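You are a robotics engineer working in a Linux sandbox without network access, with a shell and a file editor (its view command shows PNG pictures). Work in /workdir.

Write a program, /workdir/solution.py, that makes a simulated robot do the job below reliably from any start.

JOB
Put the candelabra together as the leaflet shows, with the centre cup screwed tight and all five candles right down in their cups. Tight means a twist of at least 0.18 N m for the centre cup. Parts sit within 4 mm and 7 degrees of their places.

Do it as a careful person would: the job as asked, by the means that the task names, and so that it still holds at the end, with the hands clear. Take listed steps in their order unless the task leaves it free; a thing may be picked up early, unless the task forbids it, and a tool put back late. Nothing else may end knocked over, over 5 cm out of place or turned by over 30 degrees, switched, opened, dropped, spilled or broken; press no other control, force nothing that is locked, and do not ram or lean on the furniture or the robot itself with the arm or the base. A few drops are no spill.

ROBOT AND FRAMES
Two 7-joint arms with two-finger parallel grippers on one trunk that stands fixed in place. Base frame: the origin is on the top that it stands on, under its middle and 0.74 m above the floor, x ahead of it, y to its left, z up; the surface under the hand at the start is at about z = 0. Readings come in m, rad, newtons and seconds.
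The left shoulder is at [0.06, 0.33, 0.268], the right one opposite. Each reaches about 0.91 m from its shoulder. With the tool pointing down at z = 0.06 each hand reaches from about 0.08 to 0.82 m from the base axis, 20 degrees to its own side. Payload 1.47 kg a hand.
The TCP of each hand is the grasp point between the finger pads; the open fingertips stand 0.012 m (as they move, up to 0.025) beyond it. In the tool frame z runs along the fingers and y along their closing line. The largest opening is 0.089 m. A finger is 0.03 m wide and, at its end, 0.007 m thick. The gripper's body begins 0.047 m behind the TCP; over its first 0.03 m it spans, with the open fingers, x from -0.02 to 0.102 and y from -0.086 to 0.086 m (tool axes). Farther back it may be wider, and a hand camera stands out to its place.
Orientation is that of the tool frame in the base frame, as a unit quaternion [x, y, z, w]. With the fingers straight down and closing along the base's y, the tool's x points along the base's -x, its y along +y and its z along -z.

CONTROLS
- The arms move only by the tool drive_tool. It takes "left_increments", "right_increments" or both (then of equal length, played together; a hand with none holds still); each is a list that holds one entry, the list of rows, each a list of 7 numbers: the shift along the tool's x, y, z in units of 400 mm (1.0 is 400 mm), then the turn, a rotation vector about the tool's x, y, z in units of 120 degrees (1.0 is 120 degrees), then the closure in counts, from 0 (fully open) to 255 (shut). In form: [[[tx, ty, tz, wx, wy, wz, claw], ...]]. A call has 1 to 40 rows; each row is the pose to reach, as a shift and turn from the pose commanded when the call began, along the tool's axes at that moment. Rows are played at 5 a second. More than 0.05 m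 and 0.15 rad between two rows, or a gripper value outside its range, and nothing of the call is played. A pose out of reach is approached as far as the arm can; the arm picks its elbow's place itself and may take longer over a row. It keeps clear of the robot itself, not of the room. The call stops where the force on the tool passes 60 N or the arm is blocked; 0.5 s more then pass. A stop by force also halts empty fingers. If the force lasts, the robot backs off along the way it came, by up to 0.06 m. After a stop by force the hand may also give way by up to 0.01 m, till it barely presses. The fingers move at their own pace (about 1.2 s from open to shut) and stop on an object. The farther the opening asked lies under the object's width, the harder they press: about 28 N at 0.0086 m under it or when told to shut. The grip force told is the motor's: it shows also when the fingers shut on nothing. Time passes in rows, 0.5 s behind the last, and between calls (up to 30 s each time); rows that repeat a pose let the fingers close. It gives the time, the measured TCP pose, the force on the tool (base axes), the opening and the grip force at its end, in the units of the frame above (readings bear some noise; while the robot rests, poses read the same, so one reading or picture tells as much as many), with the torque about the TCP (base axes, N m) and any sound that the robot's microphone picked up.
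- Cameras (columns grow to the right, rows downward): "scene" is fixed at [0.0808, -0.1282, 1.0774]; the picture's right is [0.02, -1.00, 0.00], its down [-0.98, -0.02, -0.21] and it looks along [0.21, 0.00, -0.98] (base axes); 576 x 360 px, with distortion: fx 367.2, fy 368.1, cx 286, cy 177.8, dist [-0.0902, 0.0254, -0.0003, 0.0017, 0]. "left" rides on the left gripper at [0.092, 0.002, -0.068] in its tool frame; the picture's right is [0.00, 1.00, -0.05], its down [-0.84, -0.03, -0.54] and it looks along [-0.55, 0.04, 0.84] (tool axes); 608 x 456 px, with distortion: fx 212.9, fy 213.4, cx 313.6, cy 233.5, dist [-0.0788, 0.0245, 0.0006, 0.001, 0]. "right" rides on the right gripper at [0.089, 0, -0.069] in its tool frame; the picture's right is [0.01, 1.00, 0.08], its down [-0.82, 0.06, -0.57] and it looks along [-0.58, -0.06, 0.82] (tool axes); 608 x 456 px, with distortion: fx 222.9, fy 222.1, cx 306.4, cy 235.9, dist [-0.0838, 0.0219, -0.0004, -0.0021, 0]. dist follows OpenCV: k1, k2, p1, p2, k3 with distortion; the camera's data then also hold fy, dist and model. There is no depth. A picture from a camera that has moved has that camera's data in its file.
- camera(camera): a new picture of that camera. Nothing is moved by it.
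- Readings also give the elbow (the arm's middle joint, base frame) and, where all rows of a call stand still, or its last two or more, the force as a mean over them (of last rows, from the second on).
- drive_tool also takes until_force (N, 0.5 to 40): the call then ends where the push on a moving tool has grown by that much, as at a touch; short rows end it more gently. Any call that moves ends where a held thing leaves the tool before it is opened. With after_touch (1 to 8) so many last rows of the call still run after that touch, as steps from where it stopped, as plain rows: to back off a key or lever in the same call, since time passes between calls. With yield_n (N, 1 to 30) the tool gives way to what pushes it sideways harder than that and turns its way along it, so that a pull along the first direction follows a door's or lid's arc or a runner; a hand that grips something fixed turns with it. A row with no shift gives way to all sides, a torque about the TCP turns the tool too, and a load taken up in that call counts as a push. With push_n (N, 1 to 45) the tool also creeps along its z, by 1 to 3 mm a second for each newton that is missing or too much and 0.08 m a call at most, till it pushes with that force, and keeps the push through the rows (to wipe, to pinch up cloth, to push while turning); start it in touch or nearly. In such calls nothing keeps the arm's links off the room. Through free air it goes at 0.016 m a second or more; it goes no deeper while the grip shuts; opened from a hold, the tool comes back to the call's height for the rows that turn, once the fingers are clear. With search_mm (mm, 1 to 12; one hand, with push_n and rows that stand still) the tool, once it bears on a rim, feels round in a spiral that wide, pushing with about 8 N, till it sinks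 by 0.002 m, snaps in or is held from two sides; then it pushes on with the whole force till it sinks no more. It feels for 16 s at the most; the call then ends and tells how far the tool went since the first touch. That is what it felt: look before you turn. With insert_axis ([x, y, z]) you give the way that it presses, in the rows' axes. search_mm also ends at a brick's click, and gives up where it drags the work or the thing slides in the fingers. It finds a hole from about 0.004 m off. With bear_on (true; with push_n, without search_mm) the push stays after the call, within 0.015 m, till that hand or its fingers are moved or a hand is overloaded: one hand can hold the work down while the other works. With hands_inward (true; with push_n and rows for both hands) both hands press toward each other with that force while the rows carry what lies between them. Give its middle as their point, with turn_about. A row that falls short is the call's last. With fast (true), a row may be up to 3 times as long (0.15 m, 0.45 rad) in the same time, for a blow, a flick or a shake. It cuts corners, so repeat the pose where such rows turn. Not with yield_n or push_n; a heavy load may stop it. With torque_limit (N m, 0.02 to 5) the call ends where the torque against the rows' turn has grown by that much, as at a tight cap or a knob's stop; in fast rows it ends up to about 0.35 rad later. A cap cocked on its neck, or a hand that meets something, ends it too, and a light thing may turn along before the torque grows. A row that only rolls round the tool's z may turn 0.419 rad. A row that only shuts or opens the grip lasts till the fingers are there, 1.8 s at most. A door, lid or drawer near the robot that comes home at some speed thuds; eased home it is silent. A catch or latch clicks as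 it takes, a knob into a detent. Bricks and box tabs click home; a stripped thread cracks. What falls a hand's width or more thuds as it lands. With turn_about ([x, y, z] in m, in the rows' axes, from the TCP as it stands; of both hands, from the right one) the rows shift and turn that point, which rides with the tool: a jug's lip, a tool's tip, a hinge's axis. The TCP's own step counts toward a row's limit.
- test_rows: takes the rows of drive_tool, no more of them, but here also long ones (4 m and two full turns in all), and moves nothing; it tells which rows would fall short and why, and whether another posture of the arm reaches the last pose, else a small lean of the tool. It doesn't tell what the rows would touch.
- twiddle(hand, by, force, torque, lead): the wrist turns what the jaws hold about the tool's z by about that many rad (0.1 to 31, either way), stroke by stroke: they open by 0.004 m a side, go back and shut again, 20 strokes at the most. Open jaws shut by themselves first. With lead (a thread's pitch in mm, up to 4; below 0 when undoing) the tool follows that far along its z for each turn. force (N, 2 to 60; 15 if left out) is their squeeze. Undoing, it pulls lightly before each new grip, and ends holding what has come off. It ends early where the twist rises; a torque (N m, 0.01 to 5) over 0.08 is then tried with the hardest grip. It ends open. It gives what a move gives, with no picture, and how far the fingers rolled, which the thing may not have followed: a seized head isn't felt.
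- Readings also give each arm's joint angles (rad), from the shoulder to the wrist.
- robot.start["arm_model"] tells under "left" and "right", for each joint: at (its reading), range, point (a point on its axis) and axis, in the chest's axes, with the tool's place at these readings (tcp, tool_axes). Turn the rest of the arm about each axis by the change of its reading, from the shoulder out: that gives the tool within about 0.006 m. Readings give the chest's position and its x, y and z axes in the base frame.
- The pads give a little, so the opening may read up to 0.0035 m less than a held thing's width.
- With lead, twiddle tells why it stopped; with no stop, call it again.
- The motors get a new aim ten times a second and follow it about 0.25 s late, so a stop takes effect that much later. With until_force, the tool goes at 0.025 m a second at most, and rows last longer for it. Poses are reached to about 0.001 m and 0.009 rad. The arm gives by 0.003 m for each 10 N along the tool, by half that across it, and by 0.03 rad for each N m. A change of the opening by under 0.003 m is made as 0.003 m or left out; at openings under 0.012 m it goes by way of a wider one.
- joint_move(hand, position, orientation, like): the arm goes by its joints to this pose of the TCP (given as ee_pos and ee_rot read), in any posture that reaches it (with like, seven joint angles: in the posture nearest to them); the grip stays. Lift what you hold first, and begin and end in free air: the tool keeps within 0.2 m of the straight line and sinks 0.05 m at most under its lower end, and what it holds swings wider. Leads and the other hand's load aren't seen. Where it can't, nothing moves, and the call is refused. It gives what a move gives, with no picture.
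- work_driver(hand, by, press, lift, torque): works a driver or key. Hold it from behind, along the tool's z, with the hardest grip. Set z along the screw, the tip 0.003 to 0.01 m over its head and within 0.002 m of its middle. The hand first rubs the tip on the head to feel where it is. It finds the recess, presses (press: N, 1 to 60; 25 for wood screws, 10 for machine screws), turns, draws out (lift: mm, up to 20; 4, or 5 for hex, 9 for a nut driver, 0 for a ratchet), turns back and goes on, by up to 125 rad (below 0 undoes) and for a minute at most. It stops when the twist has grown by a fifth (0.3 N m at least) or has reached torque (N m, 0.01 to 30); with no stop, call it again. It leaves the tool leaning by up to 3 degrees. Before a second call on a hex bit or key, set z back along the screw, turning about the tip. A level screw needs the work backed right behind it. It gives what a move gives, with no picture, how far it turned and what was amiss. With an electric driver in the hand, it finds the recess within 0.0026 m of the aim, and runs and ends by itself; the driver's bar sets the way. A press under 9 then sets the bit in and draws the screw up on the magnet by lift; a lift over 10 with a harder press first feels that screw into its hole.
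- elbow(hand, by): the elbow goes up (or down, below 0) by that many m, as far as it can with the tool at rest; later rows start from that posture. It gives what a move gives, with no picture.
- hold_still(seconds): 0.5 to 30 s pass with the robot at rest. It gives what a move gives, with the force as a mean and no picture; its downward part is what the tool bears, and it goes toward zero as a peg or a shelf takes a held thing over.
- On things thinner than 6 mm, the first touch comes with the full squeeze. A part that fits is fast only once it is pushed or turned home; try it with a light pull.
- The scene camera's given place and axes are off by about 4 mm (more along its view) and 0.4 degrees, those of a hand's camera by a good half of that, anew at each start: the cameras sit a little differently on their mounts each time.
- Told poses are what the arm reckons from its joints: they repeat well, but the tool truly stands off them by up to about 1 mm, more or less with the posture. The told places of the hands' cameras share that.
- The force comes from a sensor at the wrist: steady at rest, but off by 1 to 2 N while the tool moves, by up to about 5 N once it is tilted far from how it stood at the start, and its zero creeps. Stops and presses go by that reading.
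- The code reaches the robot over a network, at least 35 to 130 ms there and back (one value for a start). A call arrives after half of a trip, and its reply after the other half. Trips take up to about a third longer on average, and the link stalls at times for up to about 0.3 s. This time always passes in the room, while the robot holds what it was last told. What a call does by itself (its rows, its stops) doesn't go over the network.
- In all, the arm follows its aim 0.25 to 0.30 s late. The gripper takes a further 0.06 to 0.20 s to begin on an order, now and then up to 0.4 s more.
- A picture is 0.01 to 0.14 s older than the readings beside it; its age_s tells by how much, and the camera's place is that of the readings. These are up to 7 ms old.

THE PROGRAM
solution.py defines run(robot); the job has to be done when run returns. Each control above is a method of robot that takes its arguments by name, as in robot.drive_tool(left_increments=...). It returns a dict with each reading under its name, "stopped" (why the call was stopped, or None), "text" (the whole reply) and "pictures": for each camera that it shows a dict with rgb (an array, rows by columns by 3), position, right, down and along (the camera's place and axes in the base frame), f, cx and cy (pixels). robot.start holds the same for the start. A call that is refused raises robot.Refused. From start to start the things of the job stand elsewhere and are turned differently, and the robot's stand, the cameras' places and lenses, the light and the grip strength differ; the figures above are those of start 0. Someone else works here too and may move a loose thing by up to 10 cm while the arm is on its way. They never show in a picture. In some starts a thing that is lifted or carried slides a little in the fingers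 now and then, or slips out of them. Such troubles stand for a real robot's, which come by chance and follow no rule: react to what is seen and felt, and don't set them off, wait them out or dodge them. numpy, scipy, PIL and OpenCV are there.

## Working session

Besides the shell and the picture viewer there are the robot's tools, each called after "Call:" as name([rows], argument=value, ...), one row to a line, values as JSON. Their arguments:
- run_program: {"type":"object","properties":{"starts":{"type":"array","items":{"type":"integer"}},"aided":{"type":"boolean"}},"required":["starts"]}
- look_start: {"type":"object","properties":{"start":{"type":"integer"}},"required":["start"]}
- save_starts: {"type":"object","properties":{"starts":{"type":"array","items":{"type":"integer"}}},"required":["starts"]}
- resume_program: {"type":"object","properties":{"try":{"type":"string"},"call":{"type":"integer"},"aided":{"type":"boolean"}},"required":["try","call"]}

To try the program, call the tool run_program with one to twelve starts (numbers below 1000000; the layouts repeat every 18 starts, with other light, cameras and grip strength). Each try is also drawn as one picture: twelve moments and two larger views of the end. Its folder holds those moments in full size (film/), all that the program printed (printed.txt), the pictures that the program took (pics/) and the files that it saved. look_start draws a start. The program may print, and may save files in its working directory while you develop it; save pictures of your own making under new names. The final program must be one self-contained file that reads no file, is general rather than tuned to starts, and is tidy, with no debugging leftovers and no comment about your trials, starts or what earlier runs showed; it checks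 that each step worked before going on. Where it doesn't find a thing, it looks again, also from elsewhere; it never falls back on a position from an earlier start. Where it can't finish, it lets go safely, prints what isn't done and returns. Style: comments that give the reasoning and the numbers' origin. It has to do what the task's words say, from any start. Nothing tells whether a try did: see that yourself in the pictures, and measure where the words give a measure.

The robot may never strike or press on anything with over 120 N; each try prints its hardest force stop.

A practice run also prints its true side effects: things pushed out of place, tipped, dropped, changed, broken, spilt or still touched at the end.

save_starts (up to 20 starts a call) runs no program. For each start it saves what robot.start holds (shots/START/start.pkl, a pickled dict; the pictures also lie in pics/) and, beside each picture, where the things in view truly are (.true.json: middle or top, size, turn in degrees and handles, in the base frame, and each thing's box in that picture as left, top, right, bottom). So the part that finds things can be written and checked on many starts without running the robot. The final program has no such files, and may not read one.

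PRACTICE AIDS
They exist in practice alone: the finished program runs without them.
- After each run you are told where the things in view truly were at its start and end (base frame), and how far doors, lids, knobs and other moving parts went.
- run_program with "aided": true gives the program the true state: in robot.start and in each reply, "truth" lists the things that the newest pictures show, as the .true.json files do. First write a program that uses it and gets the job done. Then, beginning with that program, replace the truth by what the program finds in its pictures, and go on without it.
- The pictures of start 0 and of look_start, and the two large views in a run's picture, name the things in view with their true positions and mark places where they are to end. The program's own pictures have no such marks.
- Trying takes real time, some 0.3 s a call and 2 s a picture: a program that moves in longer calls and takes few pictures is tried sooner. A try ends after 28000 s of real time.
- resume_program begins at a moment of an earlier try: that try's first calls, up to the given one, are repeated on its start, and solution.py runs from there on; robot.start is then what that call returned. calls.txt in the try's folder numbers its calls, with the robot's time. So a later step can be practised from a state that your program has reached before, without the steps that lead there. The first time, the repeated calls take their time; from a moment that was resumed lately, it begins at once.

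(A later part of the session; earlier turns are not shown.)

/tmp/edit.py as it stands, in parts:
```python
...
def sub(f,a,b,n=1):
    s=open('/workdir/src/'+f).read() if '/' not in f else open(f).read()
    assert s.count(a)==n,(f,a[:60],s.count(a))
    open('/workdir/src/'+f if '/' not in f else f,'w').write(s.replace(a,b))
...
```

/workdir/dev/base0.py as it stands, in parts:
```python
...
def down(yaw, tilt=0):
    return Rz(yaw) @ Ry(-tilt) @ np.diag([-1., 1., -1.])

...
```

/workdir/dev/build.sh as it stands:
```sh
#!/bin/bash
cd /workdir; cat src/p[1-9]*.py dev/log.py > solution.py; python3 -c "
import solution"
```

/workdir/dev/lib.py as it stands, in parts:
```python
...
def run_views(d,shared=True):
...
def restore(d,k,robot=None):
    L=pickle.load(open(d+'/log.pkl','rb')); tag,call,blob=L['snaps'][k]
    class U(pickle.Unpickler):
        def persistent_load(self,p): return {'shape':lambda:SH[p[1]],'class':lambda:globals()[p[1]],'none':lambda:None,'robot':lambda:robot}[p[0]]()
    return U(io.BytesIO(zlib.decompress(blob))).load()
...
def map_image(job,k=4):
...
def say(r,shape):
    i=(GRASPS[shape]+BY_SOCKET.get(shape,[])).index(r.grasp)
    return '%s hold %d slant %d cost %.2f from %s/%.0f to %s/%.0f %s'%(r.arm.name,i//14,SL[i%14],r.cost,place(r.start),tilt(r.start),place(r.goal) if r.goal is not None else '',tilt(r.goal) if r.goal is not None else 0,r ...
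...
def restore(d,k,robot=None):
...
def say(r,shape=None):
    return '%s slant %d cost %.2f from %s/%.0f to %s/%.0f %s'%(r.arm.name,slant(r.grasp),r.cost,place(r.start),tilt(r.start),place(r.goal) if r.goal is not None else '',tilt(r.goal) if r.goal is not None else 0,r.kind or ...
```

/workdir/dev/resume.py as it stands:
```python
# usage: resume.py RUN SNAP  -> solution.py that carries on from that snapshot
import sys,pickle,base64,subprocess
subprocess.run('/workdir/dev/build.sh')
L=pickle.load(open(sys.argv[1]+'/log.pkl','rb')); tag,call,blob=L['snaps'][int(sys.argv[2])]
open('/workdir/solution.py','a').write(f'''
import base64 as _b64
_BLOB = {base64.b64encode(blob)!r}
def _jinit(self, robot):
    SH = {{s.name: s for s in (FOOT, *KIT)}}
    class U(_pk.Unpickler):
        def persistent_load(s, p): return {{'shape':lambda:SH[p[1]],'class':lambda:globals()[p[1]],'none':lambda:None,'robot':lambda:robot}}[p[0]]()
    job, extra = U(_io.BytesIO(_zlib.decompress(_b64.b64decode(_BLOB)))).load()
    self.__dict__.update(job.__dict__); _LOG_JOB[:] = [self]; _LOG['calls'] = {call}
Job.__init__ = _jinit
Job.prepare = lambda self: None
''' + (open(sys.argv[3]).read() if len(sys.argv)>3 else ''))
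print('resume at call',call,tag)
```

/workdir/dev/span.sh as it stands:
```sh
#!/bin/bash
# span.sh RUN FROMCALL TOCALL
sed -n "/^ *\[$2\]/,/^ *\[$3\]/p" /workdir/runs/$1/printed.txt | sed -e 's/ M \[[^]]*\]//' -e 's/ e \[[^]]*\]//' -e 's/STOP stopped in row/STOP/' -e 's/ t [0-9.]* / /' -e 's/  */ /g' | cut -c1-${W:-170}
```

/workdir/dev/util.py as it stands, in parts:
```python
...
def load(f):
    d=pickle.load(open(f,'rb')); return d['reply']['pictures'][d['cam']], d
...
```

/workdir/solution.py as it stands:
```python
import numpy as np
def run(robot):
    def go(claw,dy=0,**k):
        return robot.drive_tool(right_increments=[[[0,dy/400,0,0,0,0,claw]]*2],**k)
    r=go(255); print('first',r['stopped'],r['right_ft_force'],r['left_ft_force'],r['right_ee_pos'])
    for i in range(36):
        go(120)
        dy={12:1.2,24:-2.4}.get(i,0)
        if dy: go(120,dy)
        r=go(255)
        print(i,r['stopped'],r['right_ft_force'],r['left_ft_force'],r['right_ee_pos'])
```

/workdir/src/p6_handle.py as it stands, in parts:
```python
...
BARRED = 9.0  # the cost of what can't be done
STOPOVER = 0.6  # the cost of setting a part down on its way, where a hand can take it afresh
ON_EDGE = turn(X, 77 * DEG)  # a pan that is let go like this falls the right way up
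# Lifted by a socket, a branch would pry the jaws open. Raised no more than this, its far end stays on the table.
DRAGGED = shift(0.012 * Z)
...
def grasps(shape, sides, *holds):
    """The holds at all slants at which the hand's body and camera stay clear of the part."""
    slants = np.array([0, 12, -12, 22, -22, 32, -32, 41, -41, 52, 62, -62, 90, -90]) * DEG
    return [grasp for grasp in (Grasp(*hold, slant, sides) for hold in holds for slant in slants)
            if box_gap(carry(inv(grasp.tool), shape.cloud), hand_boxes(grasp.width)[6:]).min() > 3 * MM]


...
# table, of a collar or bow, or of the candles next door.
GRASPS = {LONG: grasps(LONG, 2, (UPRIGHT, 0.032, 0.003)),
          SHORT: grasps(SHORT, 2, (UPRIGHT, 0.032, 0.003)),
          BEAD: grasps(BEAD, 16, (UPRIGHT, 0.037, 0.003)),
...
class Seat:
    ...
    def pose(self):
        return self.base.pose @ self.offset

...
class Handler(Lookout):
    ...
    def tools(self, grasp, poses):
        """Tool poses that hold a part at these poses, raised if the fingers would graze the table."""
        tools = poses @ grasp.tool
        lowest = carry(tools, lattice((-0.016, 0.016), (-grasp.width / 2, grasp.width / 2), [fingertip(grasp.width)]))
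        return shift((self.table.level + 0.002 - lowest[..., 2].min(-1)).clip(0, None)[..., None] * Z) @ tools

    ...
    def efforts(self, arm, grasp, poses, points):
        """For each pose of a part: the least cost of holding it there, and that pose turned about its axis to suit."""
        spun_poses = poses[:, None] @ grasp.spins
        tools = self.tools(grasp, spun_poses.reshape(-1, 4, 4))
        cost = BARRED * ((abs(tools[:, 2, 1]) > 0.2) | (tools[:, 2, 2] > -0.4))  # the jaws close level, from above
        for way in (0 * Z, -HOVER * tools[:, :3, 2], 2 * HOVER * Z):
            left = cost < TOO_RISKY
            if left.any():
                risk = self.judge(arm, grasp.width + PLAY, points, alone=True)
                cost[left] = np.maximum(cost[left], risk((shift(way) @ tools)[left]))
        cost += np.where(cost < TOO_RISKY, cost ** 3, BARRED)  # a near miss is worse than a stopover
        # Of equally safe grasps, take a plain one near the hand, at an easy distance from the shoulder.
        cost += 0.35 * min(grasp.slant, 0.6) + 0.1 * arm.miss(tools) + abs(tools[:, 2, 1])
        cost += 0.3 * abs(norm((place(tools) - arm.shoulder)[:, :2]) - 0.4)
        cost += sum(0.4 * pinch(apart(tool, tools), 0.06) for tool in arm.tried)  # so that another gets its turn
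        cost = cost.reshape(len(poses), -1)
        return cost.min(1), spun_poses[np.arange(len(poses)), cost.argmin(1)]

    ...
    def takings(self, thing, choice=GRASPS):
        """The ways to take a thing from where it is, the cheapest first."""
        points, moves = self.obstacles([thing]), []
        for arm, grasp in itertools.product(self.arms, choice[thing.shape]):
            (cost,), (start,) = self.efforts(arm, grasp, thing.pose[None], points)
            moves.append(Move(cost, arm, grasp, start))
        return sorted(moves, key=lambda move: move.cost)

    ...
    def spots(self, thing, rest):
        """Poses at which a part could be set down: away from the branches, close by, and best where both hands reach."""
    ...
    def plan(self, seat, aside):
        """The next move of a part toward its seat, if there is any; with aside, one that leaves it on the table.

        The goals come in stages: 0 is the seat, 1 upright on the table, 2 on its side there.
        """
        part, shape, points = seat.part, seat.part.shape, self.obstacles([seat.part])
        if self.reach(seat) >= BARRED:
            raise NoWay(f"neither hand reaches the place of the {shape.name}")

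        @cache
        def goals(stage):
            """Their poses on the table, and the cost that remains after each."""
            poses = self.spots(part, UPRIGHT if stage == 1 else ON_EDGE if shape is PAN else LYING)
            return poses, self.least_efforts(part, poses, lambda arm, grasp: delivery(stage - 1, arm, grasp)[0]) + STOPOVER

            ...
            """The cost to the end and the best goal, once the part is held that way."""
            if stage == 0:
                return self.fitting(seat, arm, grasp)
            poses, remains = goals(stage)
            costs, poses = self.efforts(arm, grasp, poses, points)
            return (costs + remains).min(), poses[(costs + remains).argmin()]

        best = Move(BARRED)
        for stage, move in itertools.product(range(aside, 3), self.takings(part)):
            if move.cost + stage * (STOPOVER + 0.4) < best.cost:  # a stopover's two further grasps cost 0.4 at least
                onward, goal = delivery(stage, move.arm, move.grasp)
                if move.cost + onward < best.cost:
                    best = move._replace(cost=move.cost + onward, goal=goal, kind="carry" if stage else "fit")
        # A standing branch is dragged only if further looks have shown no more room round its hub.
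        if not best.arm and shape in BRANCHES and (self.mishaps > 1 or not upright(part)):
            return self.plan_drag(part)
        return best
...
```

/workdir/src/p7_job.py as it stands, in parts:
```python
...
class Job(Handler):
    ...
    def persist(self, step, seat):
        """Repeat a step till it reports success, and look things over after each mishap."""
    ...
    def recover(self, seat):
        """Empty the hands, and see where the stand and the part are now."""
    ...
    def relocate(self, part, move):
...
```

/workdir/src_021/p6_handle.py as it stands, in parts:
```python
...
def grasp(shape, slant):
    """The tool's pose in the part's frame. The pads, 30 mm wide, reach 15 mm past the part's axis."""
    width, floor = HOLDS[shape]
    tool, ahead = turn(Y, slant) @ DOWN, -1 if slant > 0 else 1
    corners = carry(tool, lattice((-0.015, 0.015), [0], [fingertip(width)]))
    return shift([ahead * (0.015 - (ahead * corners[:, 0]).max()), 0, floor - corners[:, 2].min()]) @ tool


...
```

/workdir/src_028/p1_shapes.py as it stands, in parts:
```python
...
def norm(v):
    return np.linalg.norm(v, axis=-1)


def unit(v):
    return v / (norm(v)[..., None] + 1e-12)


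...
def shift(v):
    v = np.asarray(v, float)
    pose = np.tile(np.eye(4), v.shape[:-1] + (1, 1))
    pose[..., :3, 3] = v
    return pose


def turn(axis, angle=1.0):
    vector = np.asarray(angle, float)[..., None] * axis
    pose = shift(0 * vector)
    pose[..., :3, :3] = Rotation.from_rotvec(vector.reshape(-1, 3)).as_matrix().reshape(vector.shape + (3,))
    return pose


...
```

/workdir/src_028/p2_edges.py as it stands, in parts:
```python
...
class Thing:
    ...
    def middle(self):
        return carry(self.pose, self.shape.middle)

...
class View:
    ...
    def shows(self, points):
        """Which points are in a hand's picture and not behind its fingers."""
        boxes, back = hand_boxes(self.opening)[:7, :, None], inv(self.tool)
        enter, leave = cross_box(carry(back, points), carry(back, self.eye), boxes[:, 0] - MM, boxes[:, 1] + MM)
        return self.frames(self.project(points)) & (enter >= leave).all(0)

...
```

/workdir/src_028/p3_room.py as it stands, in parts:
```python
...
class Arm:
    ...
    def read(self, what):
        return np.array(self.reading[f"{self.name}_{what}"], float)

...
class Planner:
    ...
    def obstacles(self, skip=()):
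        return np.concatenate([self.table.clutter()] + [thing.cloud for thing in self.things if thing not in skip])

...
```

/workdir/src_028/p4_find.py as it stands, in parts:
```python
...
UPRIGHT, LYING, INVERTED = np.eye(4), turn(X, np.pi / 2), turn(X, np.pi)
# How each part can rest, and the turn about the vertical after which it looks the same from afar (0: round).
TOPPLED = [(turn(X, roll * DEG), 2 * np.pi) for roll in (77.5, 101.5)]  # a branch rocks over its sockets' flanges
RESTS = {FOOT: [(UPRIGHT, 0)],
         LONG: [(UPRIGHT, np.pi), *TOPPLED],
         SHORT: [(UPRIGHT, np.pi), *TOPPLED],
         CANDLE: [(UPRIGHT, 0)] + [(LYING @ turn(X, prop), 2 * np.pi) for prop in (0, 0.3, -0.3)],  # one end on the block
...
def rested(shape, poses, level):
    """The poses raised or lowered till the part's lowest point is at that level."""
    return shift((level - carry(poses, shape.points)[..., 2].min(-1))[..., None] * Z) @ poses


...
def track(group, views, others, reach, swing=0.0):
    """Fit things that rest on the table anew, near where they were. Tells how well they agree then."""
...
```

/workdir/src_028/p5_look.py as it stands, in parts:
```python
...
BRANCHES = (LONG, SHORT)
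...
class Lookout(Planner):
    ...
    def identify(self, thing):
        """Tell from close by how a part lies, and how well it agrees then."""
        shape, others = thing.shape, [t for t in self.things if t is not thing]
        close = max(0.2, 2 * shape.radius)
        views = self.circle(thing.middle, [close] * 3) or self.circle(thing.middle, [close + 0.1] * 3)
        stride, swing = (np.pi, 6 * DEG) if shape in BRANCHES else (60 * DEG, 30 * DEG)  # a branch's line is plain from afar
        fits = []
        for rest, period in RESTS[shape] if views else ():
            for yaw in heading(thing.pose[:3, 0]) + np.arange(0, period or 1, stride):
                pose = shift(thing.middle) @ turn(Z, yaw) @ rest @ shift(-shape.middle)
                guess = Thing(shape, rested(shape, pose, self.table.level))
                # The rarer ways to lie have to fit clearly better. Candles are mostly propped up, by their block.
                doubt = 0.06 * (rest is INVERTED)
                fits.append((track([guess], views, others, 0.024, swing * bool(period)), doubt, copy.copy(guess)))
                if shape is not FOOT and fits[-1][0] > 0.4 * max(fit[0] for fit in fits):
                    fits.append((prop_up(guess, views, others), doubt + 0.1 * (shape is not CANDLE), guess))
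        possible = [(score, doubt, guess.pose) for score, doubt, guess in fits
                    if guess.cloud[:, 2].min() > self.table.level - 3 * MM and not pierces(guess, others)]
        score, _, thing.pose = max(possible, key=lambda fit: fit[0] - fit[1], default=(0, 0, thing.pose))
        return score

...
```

```bash
cd /workdir && dev/span.sh 033_start100 282 288 | cut -c1-200; dev/span.sh 033_start100 503 508 | cut -c1-200; python3 - <<'E'
exec(open('dev/lib.py').read())
d='runs/033_start100'
V,M,L=run_views(d)
sel=[v for v in V if 286<v.entry['call']<315]
ims=[v.rgb[:,:,::-1] for v in sel][-5:]
job,seat=restore(d,15)
m=map_image(job,6); m=m[250:706,150:758]
ims.append(m)
cv2.imwrite('/tmp/a.png',np.vstack([np.hstack(ims[i:i+3]) for i in range(0,6,3)]))
for r in job.takings(seat.part)[:6]: print(say(r))
for k in (14,37,45):
    j,x=restore(d,k)
    print(k,{a:b for a,b in x.items() if isinstance(b,np.ndarray)}, [a.read('joint angles') for a in j.arms])
E
```

```text
 [282] move<pick<advance r [342.1 0.2 81.5] yaw -44.9 lean 0.2 F [-0.4 0.3 -0.2] op 56.1 q [ 0.8 0.1 0. 2.4 -0. 0.7 -1.5] 
 [283] travel<park<make_room l [174.9 528.1 340. ] yaw -120.2 lean 0.1 F [-0.4 0.3 0.1] op 75.5 q [-1. -0.9 -0. 2.4 -0. 1.6 0. ] 
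 [284] travel<sight_seat<insert r [342.3 0.3 230.1] yaw -44.9 lean 0.2 F [-0.6 0.4 0.1] op 56.1 q [ 0.8 -0.1 0. 2.2 0. 1.1 -1.5] 
 [285] travel<sight_seat<insert r [330.5 148.6 247.8] yaw -114.2 lean 0.1 F [-0.5 0.2 0. ] op 56.1 q [ 1.1 0.3 -0. 1.7 0. 1.2 -0.1] 
 TROUBLE the drip pan slipped out of the right hand [snap 9]
* ==== recover drip pan after call 286 [snap 10]
 [287] open_to<free_hands<recover r [305.2 215.1 244.4] yaw -147.1 lean 0.4 F [-0.3 0.3 0.4] op 44.5 q [ 1.2 0.4 -0. 1.4 0. 1.3 0.6] 
 [288] feel<free_hands<recover r [304.9 214.4 304.1] yaw -147.1 lean 0.3 F [-0.3 0.3 0.6] op 44.5 q [ 1.2 0.4 -0. 1.2 0. 1.5 0.6] 
 [503] look 124 right
* identify drip pan 0.79 err [-0.2 -0.8 0.3] tilt 0.0/180 (2.1s)
* find drip pan err [-0.2 -0.8 0.3] tilt 0.0/180 (2.8s)
* ==== advance drip pan after call 503 [snap 36]
* plan #5 drip pan right slant -12 cost 3.81 from [ 0.17 0.24 -0. ]/0 to [0.26 0.25 0.11]/0 fit (1.4s)
 [504] open_to<take<pick r [206.3 166.8 104.9] yaw -60.1 lean 20.1 F [-1.1 0.7 0.4] op 75.5 q [ 1.2 0.2 0. 2.2 0.5 0.5 -1.3] 
 [505] travel<take<pick r [206.3 167.2 169.9] yaw -60.1 lean 20.1 F [-1.2 1. 0.3] op 75.5 q [ 1.2 0.1 -0. 2.2 0.4 0.7 -1.2] 
 [506] travel<take<pick r [167.3 106.4 172.1] yaw -55.0 lean 16.0 F [-1.2 0.8 0.2] op 75.5 q [ 1.2 -0.1 0. 2.3 0.4 0.8 -1.2] 
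 [507] travel<take<pick r [167.3 106.5 171.7] yaw 147.6 lean 16.1 F [-1.3 0.7 0.3] op 75.5 q [ 1.1 -0.1 0.2 2.3 0.4 0.8 1.5] 
 TROUBLE the right arm refused a move: it found no way there; nothing moved [snap 37]
* ==== recover drip pan after call 507 [snap 38]
 [508] feel<free_hands<recover r [179.5 94.4 230. ] yaw 147.6 lean 16.1 F [-1.4 1. 0.3] op 75.5 q [ 1. -0.2 0.1 2.3 0.3 1. 1.6] 
right slant 168 cost 3.14 from [0.17 0.24 0.01]/180 to /0 
right slant 158 cost 3.25 from [0.17 0.24 0.01]/180 to /0 
right slant -168 cost 10.46 from [0.17 0.24 0.01]/180 to /0 
right slant -158 cost 10.66 from [0.17 0.24 0.01]/180 to /0 
left slant -118 cost 11.36 from [0.17 0.24 0.01]/180 to /0 
right slant 148 cost 11.48 from [0.17 0.24 0.01]/180 to /0 
14 {'goal': array([[-0.47,  0.87, -0.17,  0.18],
       [ 0.81,  0.5 ,  0.3 ,  0.21],
       [ 0.34,  0.  , -0.94,  0.32],
       [ 0.  ,  0.  ,  0.  ,  1.  ]]), 'angles': array([ 1.26,  0.07,  0.  ,  1.79,  0.29,  1.07, -0.94])} [array([-0.71, -0.66,  0.01,  1.86,  0.01,  1.94,  1.59]), array([ 1.17,  0.07,  0.1 ,  1.7 ,  0.28,  1.15, -0.92])]
37 {'goal': array([[ 0.9 , -0.38, -0.19,  0.18],
       [-0.37, -0.92,  0.08,  0.23],
       [-0.21, -0.  , -0.98,  0.17],
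       [ 0.  ,  0.  ,  0.  ,  1.  ]]), 'angles': array([1.29, 0.38, 0.  , 1.73, 0.24, 1.02, 1.55])} [array([-0.37, -0.66,  0.01,  1.86,  0.  ,  1.94,  1.59]), array([ 1.06, -0.07,  0.17,  2.33,  0.38,  0.8 ,  1.54])]
45 {'goal': array([[ 0.9 , -0.38, -0.19,  0.18],
       [-0.37, -0.92,  0.08,  0.23],
       [-0.21, -0.  , -0.98,  0.17],
       [ 0.  ,  0.  ,  0.  ,  1.  ]]), 'angles': array([1.29, 0.38, 0.  , 1.73, 0.24, 1.02, 1.55])} [array([-0.37, -0.66,  0.01,  1.86,  0.01,  1.94,  1.59]), array([ 1.02, -0.07,  0.21,  2.34,  0.38,  0.79,  1.54])]
```

View /tmp/a.png

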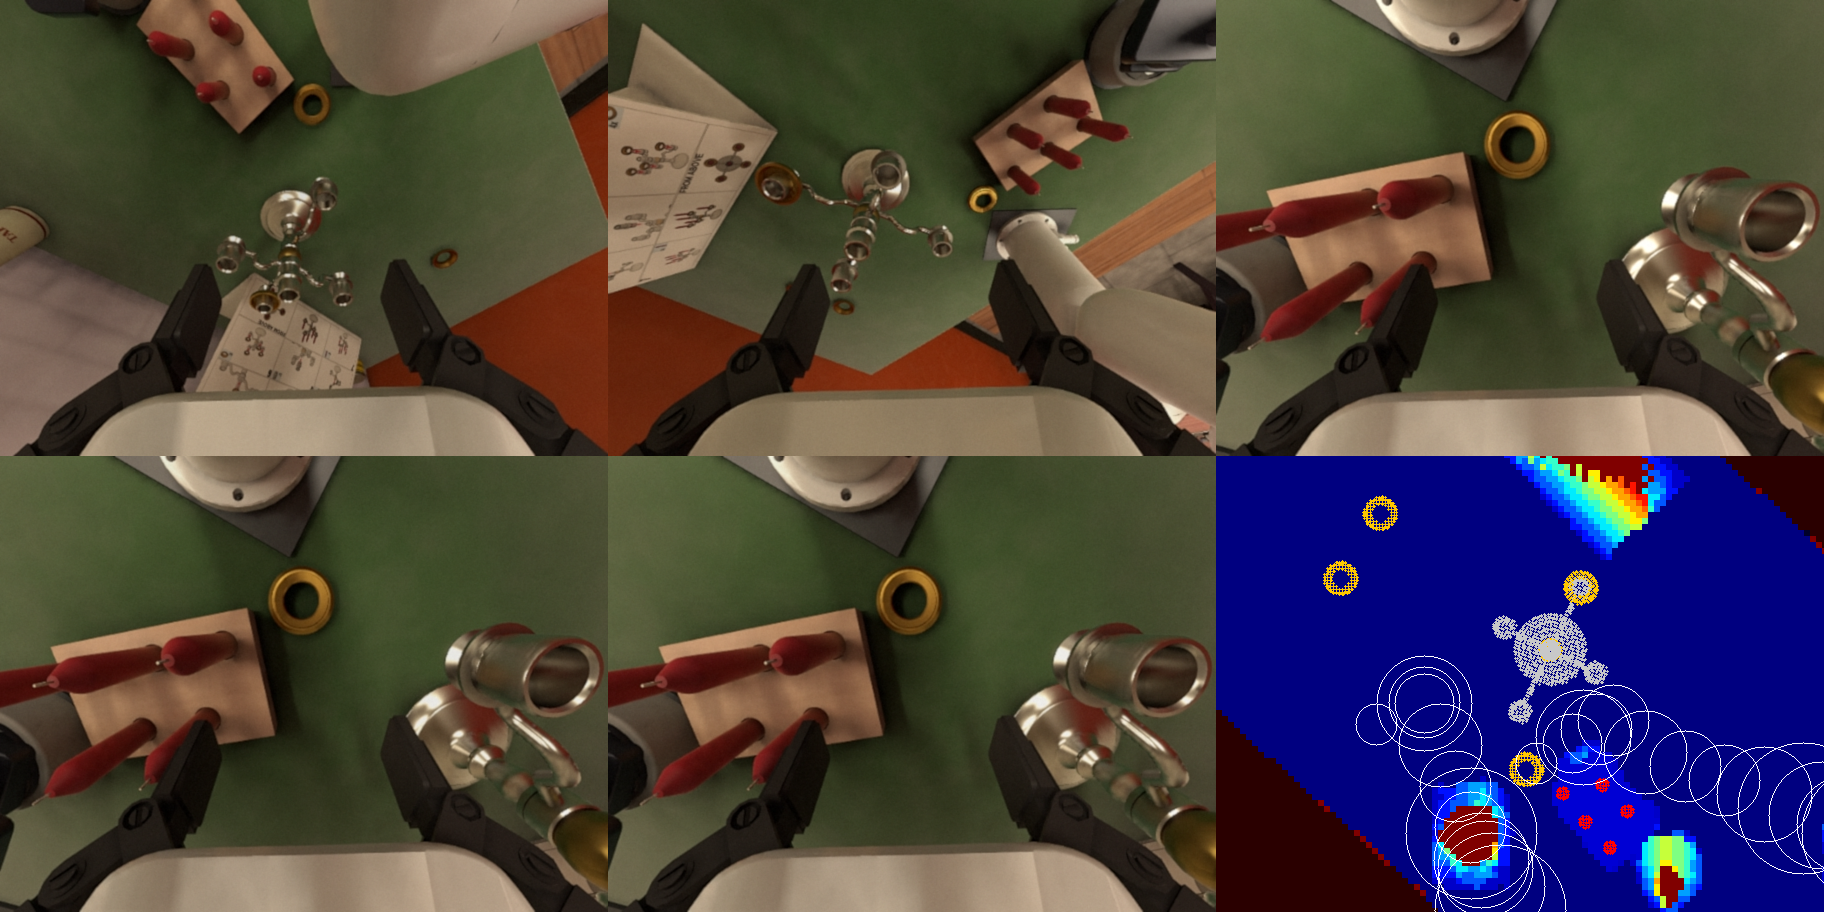

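```bash
cd /workdir && grep -h "identify drip pan" runs/0{2,3}*/printed.txt | grep "tilt" | awk '{print $5, $(NF-1)}' | sort | uniq -c | awk '{printf "%s:%s(%s) ", $3,$2,$1}'; echo; sed -n 40,236p src/p2_edges.py
```

```text
0.0/180:0.79(2) 0.0/0:0.81(3) 0.0/0:0.82(3) 0.0/0:0.83(2) 0.0/0:0.84(2) 0.0/0:0.85(5) 180.0/180:0.85(2) 0.0/0:0.86(5) 180.0/180:0.86(5) 0.0/0:0.87(7) 180.0/180:0.87(1) 0.0/0:0.88(9) 0.0/0:0.89(3) 0.0/0:0.90(4) 0.0/0:0.91(6) 0.0/0:0.92(5) 0.0/0:0.94(1) 0.0/0:0.95(2) 0.0/0:0.97(5) 0.0/0:0.99(1) 
        return carry(self.pose, self.shape.middle)

    @property
    def cloud(self):
        return carry(self.pose, self.shape.cloud)


class Mount:
    """How a camera truly sits against its told pose."""

    def __init__(self):
        self.error = np.eye(4)


def sample(image, pixels):
    count = pixels.size // 2
    sheet = np.resize(pixels.astype(np.float32), (count // 512 + 1, 512, 2))  # OpenCV takes at most 32767 rows
    values = cv2.remap(image, sheet, None, cv2.INTER_LINEAR).reshape(sheet.size // 2, -1)
    return values[:count].reshape(pixels.shape[:-1] + image.shape[2:])


class View:
    def __init__(self, picture, mount, tool=None, opening=WIDEST):
        self.rgb = np.ascontiguousarray(picture["rgb"], np.uint8)
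        self.mount, self.tool, self.opening = mount, tool, opening
        self.told = shift(picture["position"])
        axes = np.transpose([picture["right"], picture["down"], picture["along"]])
        self.told[:3, :3] = Rotation.from_matrix(axes).as_matrix()
        self.focal = np.array([picture["f"], picture.get("fy", picture["f"])])
        self.centre = np.array([picture["cx"], picture["cy"]])
        self.dist = np.array(picture.get("dist", np.zeros(5)), float)
        self.size = np.array(self.rgb.shape[1::-1])
        self.focus, self.scope = np.zeros(3), np.inf
        self.load = None  # the thing that the hand held when it took the picture

    def near(self, point, reach):
        """The same picture, in which only the edges near a point count."""
        view = copy.copy(self)
        view.focus, view.scope = point, reach
        return view

    @property
    def pose(self):
        return self.told @ self.mount.error

    @property
    def eye(self):
        return place(self.pose)

    def project(self, points):
        return self.pixels(carry(inv(self.pose), points))

    def pixels(self, local):
        x, y = np.moveaxis(local[..., :2] / local[..., 2:].clip(1e-3, None), -1, 0)
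        k1, k2, p1, p2, k3 = self.dist
        # Beyond the picture's corner the lens formula would fold back.
        rr = np.minimum(x * x + y * y, 1.5 * ((self.centre / self.focal) ** 2).sum())
        bulge = 1 + rr * (k1 + rr * (k2 + rr * k3)) + 2 * (p1 * y + p2 * x).clip(-0.1, 0.1)
        return np.stack([x * bulge + p2 * rr, y * bulge + p1 * rr], -1) * self.focal + self.centre

    def slopes(self, points):
        """Pixels that each point moves for a metre along x, y and z."""
        return (self.project(points[:, None] + 1e-5 * np.eye(3)) - self.project(points)[:, None]) / 1e-5

    def frames(self, pixels, margin=4):
        return ((pixels > margin) & (pixels < self.size - 1 - margin)).all(-1)

    def shows(self, points):
        """Which points are in a hand's picture and not behind its fingers."""
        boxes, back = hand_boxes(self.opening)[:7, :, None], inv(self.tool)
        enter, leave = cross_box(carry(back, points), carry(back, self.eye), boxes[:, 0] - MM, boxes[:, 1] + MM)
        return self.frames(self.project(points)) & (enter >= leave).all(0)

    def outline(self, group, others=()):
        """Points and tangents of those edges of a group of things that this camera can see."""
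        found = []
        for thing in group:
            shape = thing.shape
            sight = unit(carry(inv(thing.pose), self.eye) - shape.points)[:, None]
            facing = (shape.normals * sight).sum(-1)
            # Silver shows a line, too, where what it mirrors changes from the cloth to the room.
            rising = (2 * facing[..., None] * shape.normals - sight) @ thing.pose[2, :3] > -0.15
            tone = (facing > 0) * (1 + rising * (shape.colour == "silver"))
            shown = (tone[:, 0] != tone[:, 1]) | (shape.crease & (tone[:, 0] > 0))
            # Sight lines start a cell off the surface, else the part would hide its own edges.
            proud = shape.points[shown] + 1.2 * MM * unit(shape.normals[shown].sum(1))
            found.append((carry(thing.pose, shape.points[shown]), shape.tangents[shown] @ thing.pose[:3, :3].T,
                          carry(thing.pose, proud)))
        points, tangents, proud = map(np.concatenate, zip(*found))
        seen = self.shows(points) & (norm(points - self.focus) < self.scope)
        for thing in {*group, *others, self.load} - {None}:
            back = inv(thing.pose)
            seen[seen] = ~thing.shape.blocks(carry(back, proud[seen]), carry(back, self.eye))
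        return points[seen], tangents[seen]

    def across(self, points, tangents):
        """Unit normals of edges in the picture."""
        return unit((self.slopes(points) * tangents[..., None]).sum(1))[:, ::-1] * (1, -1)

    @cached_property
    def grain(self):
        """Per pixel the doubled angle of the edge there as a vector: of length 1 on a clear edge, 0 on cloth."""
        image = cv2.GaussianBlur(np.log(self.rgb.astype(np.float32) + 25), (0, 0), 0.7)
        gx, gy = (cv2.Sobel(image, -1, *order, scale=1 / 8) for order in ((1, 0), (0, 1)))
        power = (gx * gx + gy * gy).sum(2)
        noise = 8 * np.median(power) + 2e-4
        return np.dstack([(gx * gx - gy * gy).sum(2), 2 * (gx * gy).sum(2)]) / (power + noise)[..., None]

    @cached_property
    def tints(self):
        """Per pixel the logs of red over green, of green over blue, and of green."""
        red, green, blue = np.moveaxis(np.log(cv2.GaussianBlur(self.rgb.astype(np.float32), (0, 0), 1.2) + 4), 2, 0)
        return np.dstack([red - green, green - blue, green])

    @cached_property
    def cloth(self):
        """Where the picture shows bare cloth: wide, smooth, and green against the rest of this picture."""
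        redness, yellowness, brightness = np.moveaxis(self.tints, 2, 0)
        smooth = norm(cv2.GaussianBlur(self.grain, (0, 0), 1)) < 0.3
        greenest = np.percentile(redness[smooth], 10)
        sure = smooth & (redness < greenest + 0.05)
        # Sheen greys the cloth, hence the loose bound; a greenish wall is brighter or yellower.
        like = (smooth & (redness < greenest / 2 + 0.1) & (brightness < np.median(brightness[sure]) + 0.6)
                & (yellowness < np.median(yellowness[sure]) + 0.2))
        patches = ndimage.label(ndimage.binary_opening(like, np.ones((3, 3))))[0]
        return (np.bincount(patches.ravel())[patches] > like.size / 100) & (patches > 0)

    def find_edges(self, pixels, normals, reach):
        """The likeliest edge within reach pixels along each normal, and its weight."""
        steps = span(reach + 1.5, 0.5)
        along = normals[:, None, ::-1] * (1, -1)
        image = cv2.GaussianBlur(self.rgb.astype(np.float32), (0, 0), 0.6)
        line = sum(sample(image, pixels[:, None] + steps[:, None] * normals[:, None] + side * along) for side in (-1, 0, 1)) / 3
        rise = norm(line[:, 2:] - line[:, :-2])
        before, here, after = rise[:, :-2], rise[:, 1:-1], rise[:, 2:]
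        offsets = steps[2:-2] + 0.25 * (before - after) / np.minimum(before - 2 * here + after, -1e-6)
        contrast = here / (norm(line[:, 2:-2]) + 40)
        strength = (here >= before) * (here >= after) * contrast ** 2 / (contrast ** 2 + 0.05 ** 2)
        best = np.arange(len(pixels)), (strength * contrast ** 0.3 * np.exp(-(offsets / reach) ** 2)).argmax(1)
        return pixels + offsets[best].clip(-reach - 1, reach + 1)[:, None] * normals, strength[best]


def agreement(group, views, motions=np.eye(4)[None], others=(), blur=0.0, most=250):
    """For each motion of the group, how well its edges lie on like edges of the pictures: 0 by chance, 1 at best."""
    total, count = np.zeros(len(motions)), np.zeros(len(motions))
    for view in views:
        points, tangents = view.outline(group, others)
        stride = len(points) // most + 1
        points, tangents = points[::stride], tangents[::stride]
        if len(points) < 10:
            continue
        moved = carry(motions, points)
        pixels = view.project(moved)
        tx, ty = np.moveaxis(unit(view.project(carry(motions, points + 1e-4 * tangents)) - pixels), -1, 0)
        grain = sample(cv2.GaussianBlur(view.grain, (0, 0), blur) if blur else view.grain, pixels)
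        total += (grain[..., 0] * (ty * ty - tx * tx) - grain[..., 1] * 2 * tx * ty).sum(1)
        count += len(points)
    return total / np.maximum(count, 30)


def refine(group, views, slack, others=(), frame=None, mount=None, reaches=(4, 2.5, 1.5, 1.5)):
    """Move a group rigidly onto the pictures' edges by robust least squares.

    slack is how far it may be off: three shifts and three turns in the given frame (by default upright,
    at its middle). With a mount, that camera's error is solved for as well.
    """
    frame = shift(group[0].middle) if frame is None else frame
    slack = np.r_[slack, np.array([3 * MM] * 3 + [0.3 * DEG] * 3) * bool(mount)] + 1e-9
    moved = np.zeros(12)
    for reach in reaches:
        rows, gaps, weights = [], [], []
        for view in views:
            points, tangents = view.outline(group, others)
            if len(points) == 0:
                continue
            pixels, normals = view.project(points), view.across(points, tangents)
            edges, weight = view.find_edges(pixels, normals, reach)
            pull = (view.slopes(points) * normals[:, None]).sum(-1)
            twists = [np.hstack([pull @ f[:3, :3], np.cross(points - place(f), pull) @ f[:3, :3]]) for f in (frame, view.pose)]
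            rows.append(np.hstack([twists[0], -twists[1] * (view.mount is mount)]) * slack)
            gaps.append(((edges - pixels) * normals).sum(1))
            weights.append(weight)
        if not rows:
            return
        rows, gaps, weights = map(np.concatenate, (rows, gaps, weights))
        step = np.zeros(12)
        for scale in (0.8, 0.5, 0.35, 0.35):
            weighted = rows.T * weights / (1 + ((gaps - rows @ step) / (scale * reach)) ** 2)
            step = np.linalg.solve(weighted @ rows + np.eye(12), weighted @ gaps - moved)
        moved += step
        step = step * slack
        motion = frame @ shift(step[:3]) @ turn(step[3:6]) @ inv(frame)
        frame = shift(carry(motion, place(frame)) - place(frame)) @ frame
        for thing in group:
            thing.pose = motion @ thing.pose
        if mount:
            mount.error = mount.error @ shift(step[6:9]) @ turn(step[9:])
```

```bash
cd /workdir && cat > dev/t_panside.py <<'E'
exec(open('dev/lib.py').read())
# per view: agreement of a pan the true way up against the other way up
out=[]
for d in sys.argv[1:]:
    try: V,M,L=run_views(d,shared=False)
    except Exception as e: print(d,e); continue
    for v in V:
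        if not v.entry['things'] or len(v.entry['things'])<10: continue
        for t in v.truth or []:
            if t['name']!='drip pan' or t['centre'][2]>v.entry['level']+0.008 or t['tilt'] not in (0,180): continue
            c=np.array(t['centre']); dist=norm(c-v.eye)
            if dist>0.33 or unit(v.eye-c)[2]<0.75: continue
            if t['tilt']==0 and np.random.rand()<0.6: continue
            s=[]
            for rest in (UPRIGHT,INVERTED):
                g=Thing(PAN,rested(PAN,shift(c)@rest,v.entry['level']))
                if v.shows(g.cloud).mean()<0.9: break
                s.append(track([g],[v],[],0.008))
            else: out.append((t['tilt'],dist,*s))
out=np.array(out)
for tl in (0,180):
    for a,b in ((0,.18),(.18,.24),(.24,.33)):
        o=out[(out[:,0]==tl)&(out[:,1]>a)&(out[:,1]<=b)]
        if len(o): print(tl,a,b,len(o),'up-inv pct',np.percentile(o[:,2]-o[:,3],[0,2,10,50,90,98,100]))
E
grep -l "tilt 180.0/180" runs/*/printed.txt | xargs -n1 dirname | tr '\n' ' '; python3 dev/t_panside.py $(grep -l "pan.*tilt 180.0/180" runs/*/printed.txt | xargs -n1 dirname) runs/033_start2{00,04,05,06,07,12,14}
```

```text
runs/033_start100 0 0 0.18 8 up-inv pct [0.14 0.14 0.15 0.24 0.28 0.3  0.31]
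0 0.18 0.24 10 up-inv pct [0.05 0.06 0.1  0.17 0.18 0.19 0.19]
0 0.24 0.33 26 up-inv pct [-0.01 -0.    0.04  0.12  0.16  0.21  0.24]
180 0.18 0.24 30 up-inv pct [-0.09 -0.09 -0.08 -0.07 -0.06 -0.05 -0.05]
```

```bash
cd /workdir && ls shots | wc -l; python3 - <<'E'
import glob,json,collections,pickle
c=collections.Counter(); n=set()
for f in glob.glob('shots/*/pics/*.true.json'):
    d=json.load(open(f)); d=d if isinstance(d,list) else d.get('things',d.get('truth'))
    for t in d:
        c[(t['name'],t.get('tilt'))]+=1
print([x for x in c.items() if x[0][1]])
print(sum(c.values()))
E
cat dev/smoke2.py; cat dev/build_inject.sh; cat dev/inject.py 2>/dev/null | head -60
```

```text
40
[(('centre cup', 90), 63)]
1902
__name__='x'
exec(open('dev/smoke.py').read())
d=sys.argv[1]; V,M,L=run_views(d,False); r=Fake(); job,seat=restore(d,int(sys.argv[2]),r); stub(job,r,V[0])
Trouble.__init__=lambda s,*a:print('TROUBLE',*a)
_m=Arm.move
def move(a,*g):
    if len(g)>1: print('   SIDESTEP',place(g[1])-place(g[0]))
    _m(a,*g)
Arm.move=move
job.sight_held=lambda *a:True
_p=job.plan
def plan(seat,aside):
    m=_p(seat,aside); print(seat.part.shape.name,say(m) if m.arm else None); return m
job.plan=plan
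job.work(); job.withdraw(); print(job.undone(),r.calls)
#!/bin/bash
# build_inject.sh SPARED GROUPS
cd /workdir; dev/build.sh; printf '\n_SPARED=%s\n_GROUPS=%s\n' "$1" "$2" >> solution.py; cat dev/inject.py >> solution.py; python3 -c "import solution"

# ---- practice only: lets a few parts fall on the way, to exercise the recovery ----
_swing = Arm.swing
_DROP = {}
def _swing2(self, goal, angles):
    _swing(self, goal, angles)
    job = _LOG_JOB[0]
    key = round(float(job.robot.start['pictures']['scene']['position'][0]), 4) if 'scene' in job.robot.start.get('pictures', {}) else 0
    if not self.held or key in _SPARED or not job.seats: return
    if not _DROP:
        rng = np.random.default_rng(int(abs(key) * 1e4))
        for choices in _GROUPS: _DROP[int(rng.choice(choices))] = int(rng.integers(1, 4))
    i = [s.part for s in job.seats].index(self.held)
    if _DROP.get(i, 0) > 0:
        _DROP[i] -= 1
        if _DROP[i] == 0 or norm((self.held.middle - job.foot.middle)[:2]) < 0.2:
            _DROP[i] = 0
            print('* DROP', self.held.shape.name, self.held.middle, 'foot', job.foot.middle)
            held, self.held = self.held, None
            self.open_to(self.opening + 0.008); self.held = held; self.open_to(0)
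Arm.swing = _swing2
```

```bash
cd /workdir && cp -r src src_033 && python3 - <<'E'
exec(open('dev/edit.py').read())
sub('p4_find.py','''TOPPLED = [(turn(X, roll * DEG), 2 * np.pi) for roll in (77.5, 101.5)]  # a branch rocks over its sockets' flanges
RESTS = {FOOT: [(UPRIGHT, 0)],
         LONG: [(UPRIGHT, np.pi), *TOPPLED],
         SHORT: [(UPRIGHT, np.pi), *TOPPLED],''','''TOPPLED = [(turn(X, roll * DEG), 2 * np.pi) for roll in (77.5, 101.5)]  # a branch rocks over its sockets' flanges
RESTS = {FOOT: [(UPRIGHT, 0)],
         LONG: [(UPRIGHT, np.pi), (INVERTED, np.pi), *TOPPLED],
         SHORT: [(UPRIGHT, np.pi), (INVERTED, np.pi), *TOPPLED],''')
sub('p5_look.py','doubt = 0.06 * (rest is INVERTED)','doubt = 0.06 * (rest is INVERTED and shape is not PAN)')
sub('p6_handle.py','''ON_EDGE = turn(X, 77 * DEG)  # a pan that is let go like this falls the right way up
''','''# Let go like this, a pan falls the right way up, and a branch, which tips at 151 degrees, onto its side.
ON_EDGE = {PAN: turn(X, 77 * DEG), LONG: turn(X, 140 * DEG), SHORT: turn(X, 140 * DEG)}
''')
sub('p6_handle.py','''GRASPS = {LONG: grasps(LONG, 2, (UPRIGHT, 0.032, 0.003)),
          SHORT: grasps(SHORT, 2, (UPRIGHT, 0.032, 0.003)),''','''GRASPS = {LONG: grasps(LONG, 2, (UPRIGHT, 0.032, 0.003), (INVERTED, 0.032, -0.016)),
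          SHORT: grasps(SHORT, 2, (UPRIGHT, 0.032, 0.003), (INVERTED, 0.032, -0.016)),''')
sub('p6_handle.py','''        cost = BARRED * ((abs(tools[:, 2, 1]) > 0.2) | (tools[:, 2, 2] > -0.4))  # the jaws close level, from above
''','''        # The jaws come from above, and close as level as the part's sides allow.
        cost = BARRED * ((abs(tools[:, 2, 1]) > np.pi / len(grasp.spins)) | (tools[:, 2, 2] > -0.4))
''')
sub('p6_handle.py','2 on its side there.','2 on its side there, 3 upside down.')
sub('p6_handle.py','''            poses = self.spots(part, UPRIGHT if stage == 1 else ON_EDGE if shape is PAN else LYING)
''','''            poses = self.spots(part, (UPRIGHT, ON_EDGE.get(shape, LYING), INVERTED)[stage - 1])
            if stage == 2 and shape in BRANCHES:  # from there it is dragged upright
                return poses, STOPOVER
''')
sub('p6_handle.py','range(aside, 3)','range(aside, 4 if part.pose[2, 2] < -0.5 else 3)')
E
python3 - <<'E'
exec(open('dev/lib.py').read())
d='runs/033_start100'
job,seat=restore(d,15)
t=time.time(); m=job.plan(seat,False); print(say(m) if m.arm else None,time.time()-t)
seat.part.pose=m.goal
t=time.time(); m=job.plan(seat,False); print(say(m) if m.arm else None,time.time()-t)
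d='runs/033_start201'
job,seat=restore(d,12)
p=seat.part; p.pose=rested(LONG,p.pose@INVERTED,job.table.level); p.pose=shift([0.494,-0.073,p.middle[2]]-p.middle)@p.pose
for r in job.takings(p)[:4]: print(say(r))
t=time.time(); m=job.plan(seat,False); print(say(m) if m.arm else None,time.time()-t)
p.pose=shift([-0.05,0,0])@p.pose
t=time.time(); m=job.plan(seat,False); print(say(m) if m.arm else None,time.time()-t)
E
```

```text
right slant 168 cost 7.04 from [0.17 0.24 0.01]/180 to [ 0.38 -0.    0.01]/180 carry 44.19907212257385
left slant -118 cost 3.19 from [ 0.38 -0.    0.01]/180 to [ 0.33 -0.04  0.02]/77 carry 62.21251964569092
right slant -158 cost 11.71 from [ 0.49 -0.07  0.04]/180 to /0 
right slant 158 cost 11.72 from [ 0.49 -0.07  0.04]/180 to /0 
left slant 158 cost 11.77 from [ 0.49 -0.07  0.04]/180 to /0 
left slant -158 cost 11.77 from [ 0.49 -0.07  0.04]/180 to /0 
None 1.743318796157837
right slant -168 cost 1.51 from [ 0.44 -0.07  0.04]/180 to [ 0.58 -0.33  0.04]/140 carry 4.548781871795654
```

```bash
cd /workdir && cat > dev/x_one.py <<'E'

def _work(self):
    seat = next(s for s in self.seats if s.part not in self.built)
    self.recover(seat)
    self.persist(self.advance, seat)
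Job.work = _work
Job.withdraw = lambda self: None
Job.undone = lambda self: []
E
python3 dev/resume.py runs/033_start100 10 dev/x_one.py
```

```text
resume at call 286 recover
```

Call:
resume_program(try="033_start100", call=286, aided=true)

```text
start 100: the program ran to its end; ended at 2183 s after 794 calls; force stops 0; side effects: none; picture: runs/036_start100/film.png
truly, at the start (base frame, m): long branch middle [0.55, 0.266, 0.017], turned -124.0 degrees; spacer bead middle [0.195, 0.0, 0.007], turned -54.0 degrees; short branch middle [0.512, -0.011, 0.017], turned 129.0 degrees; drip pan middle [0.235, 0.275, 0.002], turned 73.0 degrees; drip pan middle [0.405, 0.382, 0.002], turned -155.0 degrees; drip pan middle [0.485, 0.548, 0.002], turned 114.0 degrees; drip pan middle [0.59, 0.483, 0.002], turned 71.0 degrees; red candle middle [0.129, 0.177, 0.05], turned 85.0 degrees; red candle middle [0.082, 0.139, 0.05], turned -134.0 degrees; red candle middle [0.035, 0.102, 0.05], turned 128.0 degrees; red candle middle [0.143, 0.111, 0.05], turned -5.0 degrees; red candle middle [0.096, 0.073, 0.05], turned 87.0 degrees; centre cup middle [0.347, 0.038, 0.019], turned -131.0 degrees; candelabra foot middle [0.368, 0.195, 0.077], turned -113.0 degrees; leaflet middle [0.732, 0.184, 0.129], turned -136.0 degrees
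truly, at the end (base frame, m): long branch middle [0.365, 0.198, 0.112], turned -25.0 degrees; spacer bead middle [0.365, 0.198, 0.118], turned -5.0 degrees; short branch middle [0.365, 0.198, 0.15], turned -116.0 degrees; drip pan middle [0.469, 0.149, 0.115], turned 27.0 degrees; drip pan middle [0.155, 0.255, 0.002], turned 10.0 degrees; drip pan middle [0.485, 0.548, 0.002], turned 114.0 degrees; drip pan middle [0.59, 0.483, 0.002], turned 71.0 degrees; red candle middle [0.128, 0.176, 0.05], turned 86.0 degrees; red candle middle [0.081, 0.139, 0.05], turned -134.0 degrees; red candle middle [0.142, 0.111, 0.05], turned -5.0 degrees; red candle middle [0.096, 0.073, 0.05], turned 87.0 degrees; centre cup middle [0.365, 0.198, 0.168], turned -52.0 degrees; candelabra foot middle [0.365, 0.198, 0.077], turned -116.0 degrees; candle holder block middle [0.1, 0.116, 0.008], turned -141.0 degrees
                                                                                                                                                                                                                                                                                                                                                                                                                                                                                                                                                                                                                                                                                                                                                                                                                                                                                                                                                                                                                                                                                                                                                                                                                                                                                                                                                                                                                                                                                                                                             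                                                                                                                                                                                                                                                                                                                                                                                                                                                                                                                                                                                                                                                                                                                                                                                                                                                                                                                                                                                                                         
cpu 261 calls 1078 views 259
```

```bash
cd /workdir && grep -n "TROUBLE\|\* plan\|\* nudge\|identify\|nudge<\|take<" runs/036_start100/printed.txt | sed 's/ e \[[^]]*\]//; s/ M \[[^]]*\]//; s/  */ /g' | cut -c1-190 | head -70
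```

```text
32:* identify drip pan 0.86 err [ 0.2 -0.8 0. ] tilt 180.0/180 (1.7s)
35:* plan #5 drip pan right slant 168 cost 6.93 from [0.17 0.24 0.01]/180 to [ 0.38 -0. 0.01]/180 carry (38.8s)
36: [315] open_to<take<pick r [204.1 165.9 105.6] yaw -60.2 lean 19.8 F [-0.4 0.4 0.7] op 75.5 q [ 1.2 0.2 0. 2.2 0.5 0.5 -1.3] t 806.8 
37: [316] travel<take<pick r [204. 166.5 170.3] yaw -60.2 lean 19.9 F [-0.4 0.3 0.2] op 75.5 q [ 1.2 0.1 0. 2.2 0.4 0.7 -1.2] t 810.0 
38: [317] travel<take<pick r [167.1 105.4 172.1] yaw -55.1 lean 16.1 F [-0.3 -0.3 0.2] op 75.5 q [ 1.2 -0.1 0. 2.3 0.4 0.8 -1.2] t 811.0 
39: [318] travel<take<pick r [167.3 105.7 172.2] yaw 147.9 lean 15.9 F [-0.4 0.2 0.3] op 75.5 q [ 1. -0.1 0.2 2.3 0.4 0.8 1.5] t 814.9 
40: [319] travel<take<pick r [180.4 231.4 169.9] yaw 157.6 lean 12.0 F [-0.2 0.3 0.4] op 75.5 q [1.3 0.4 0. 1.7 0.2 1. 1.6] t 816.4 
41: [320] travel<take<pick r [180.9 231.1 81.6] yaw 157.5 lean 12.1 F [-0.1 0.3 0.3] op 75.5 q [1.3 0.5 0. 1.8 0.3 0.8 1.5] t 817.4 
46: [322] feel<take<pick r [171.8 235.3 33.9] yaw 157.5 lean 12.1 F [-0.1 0.5 1.6] op 75.5 q [1.3 0.6 0. 1.8 0.3 0.7 1.5] t 821.2 STOP stopped in row 16 (right hand): the force on the tool c
47: [323] move<take<pick r [171.8 235.3 37.8] yaw 157.5 lean 12.1 F [-0.2 0.3 0.3] op 75.5 q [1.3 0.6 0. 1.8 0.3 0.7 1.5] t 822.3 
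48: [324] open_to<take<pick r [171.8 235.3 37.8] yaw 157.5 lean 12.1 F [-0.3 0.2 0.2] op 61.5 q [1.3 0.6 0. 1.8 0.3 0.7 1.5] t 823.7 
49: [325] feel<take<pick r [169.9 235.8 23.7] yaw 157.5 lean 12.1 F [-0.3 0.3 0.5] op 61.5 q [1.3 0.6 0. 1.8 0.3 0.7 1.5] t 826.3 
50: [326] open_to<take<pick r [171.6 240.2 32.8] yaw 157.4 lean 12.0 F [-0.1 -0.7 13.3] op 6.5 q [1.3 0.6 0. 1.8 0.3 0.7 1.5] t 828.2 
51: TROUBLE the drip pan is not between the fingers as it should be [snap 2]
73: TROUBLE the right arm refused a move: it found no way there; nothing moved [snap 4]
78: TROUBLE the right arm refused a move: it found no way there; nothing moved [snap 5]
91:* identify drip pan 0.89 err [ 0.2 -0.5 0. ] tilt 180.0/180 (2.1s)
94: TROUBLE neither hand gets at the drip pan [snap 7]
171:* identify drip pan 0.86 err [ 0.6 -0.8 0. ] tilt 180.0/180 (3.5s)
174: TROUBLE neither hand gets at the drip pan [snap 10]
255:* identify drip pan 0.87 err [ 0.7 -0.7 0. ] tilt 180.0/180 (4.0s)
258: TROUBLE neither hand gets at the drip pan [snap 13]
339:* identify drip pan 0.86 err [ 0.7 -0.6 0. ] tilt 180.0/180 (3.7s)
342: TROUBLE neither hand gets at the drip pan [snap 16]
422:* identify drip pan 0.87 err [ 0.5 -0.6 0. ] tilt 180.0/180 (4.0s)
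425: TROUBLE neither hand gets at the drip pan [snap 19]
506:* identify drip pan 0.86 err [ 0.7 -0.8 0. ] tilt 180.0/180 (3.9s)
509: TROUBLE neither hand gets at the drip pan [snap 22]
589:* identify drip pan 0.86 err [ 0.7 -0.5 0. ] tilt 180.0/180 (3.3s)
592: TROUBLE neither hand gets at the drip pan [snap 25]
673:* identify drip pan 0.88 err [ 0.5 -0.6 0. ] tilt 180.0/180 (3.9s)
676: TROUBLE neither hand gets at the drip pan [snap 28]
756:* identify drip pan 0.87 err [ 0.6 -0.6 0. ] tilt 180.0/180 (3.9s)
759: TROUBLE neither hand gets at the drip pan [snap 31]
840:* identify drip pan 0.86 err [ 0.8 -0.8 0. ] tilt 180.0/180 (3.7s)
843: TROUBLE neither hand gets at the drip pan [snap 34]
924:* identify drip pan 0.86 err [ 0.5 -0.5 0. ] tilt 180.0/180 (3.9s)
927: TROUBLE neither hand gets at the drip pan [snap 37]
```

```bash
cd /workdir && cat > dev/x_invert.py <<'E'

def _turn_over(self, part, rest):
    points, best = self.obstacles([part]), Move(BARRED)
    poses = self.spots(part, rest)[:40]
    for move in self.takings(part):
        if move.cost < 3:
            costs, goals = self.efforts(move.arm, move.grasp, poses, points)
            if move.cost + costs.min() < best.cost:
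                best = move._replace(cost=move.cost + costs.min(), goal=goals[costs.argmin()], kind="carry")
    print('* TURN OVER', best.cost, best.grasp.slant / DEG)
    self.relocate(part, best)
def _work(self):
    for seat in self.seats[4:8]:
        _turn_over(self, seat.part, turn(X, 106 * DEG))
        self.persist(self.advance, seat)
Job.work = _work
Job.withdraw = lambda self: None
Job.undone = lambda self: []
E
grep "==== advance drip" runs/033_start215/printed.txt | head -2; python3 dev/resume.py runs/033_start215 $(grep "==== advance drip" runs/033_start215/printed.txt | head -1 | sed 's/.*snap //; s/]//') dev/x_invert.py
```

```text
* ==== advance drip pan after call 267 [snap 7]
* ==== advance drip pan after call 287 [snap 8]
resume at call 267 advance
```

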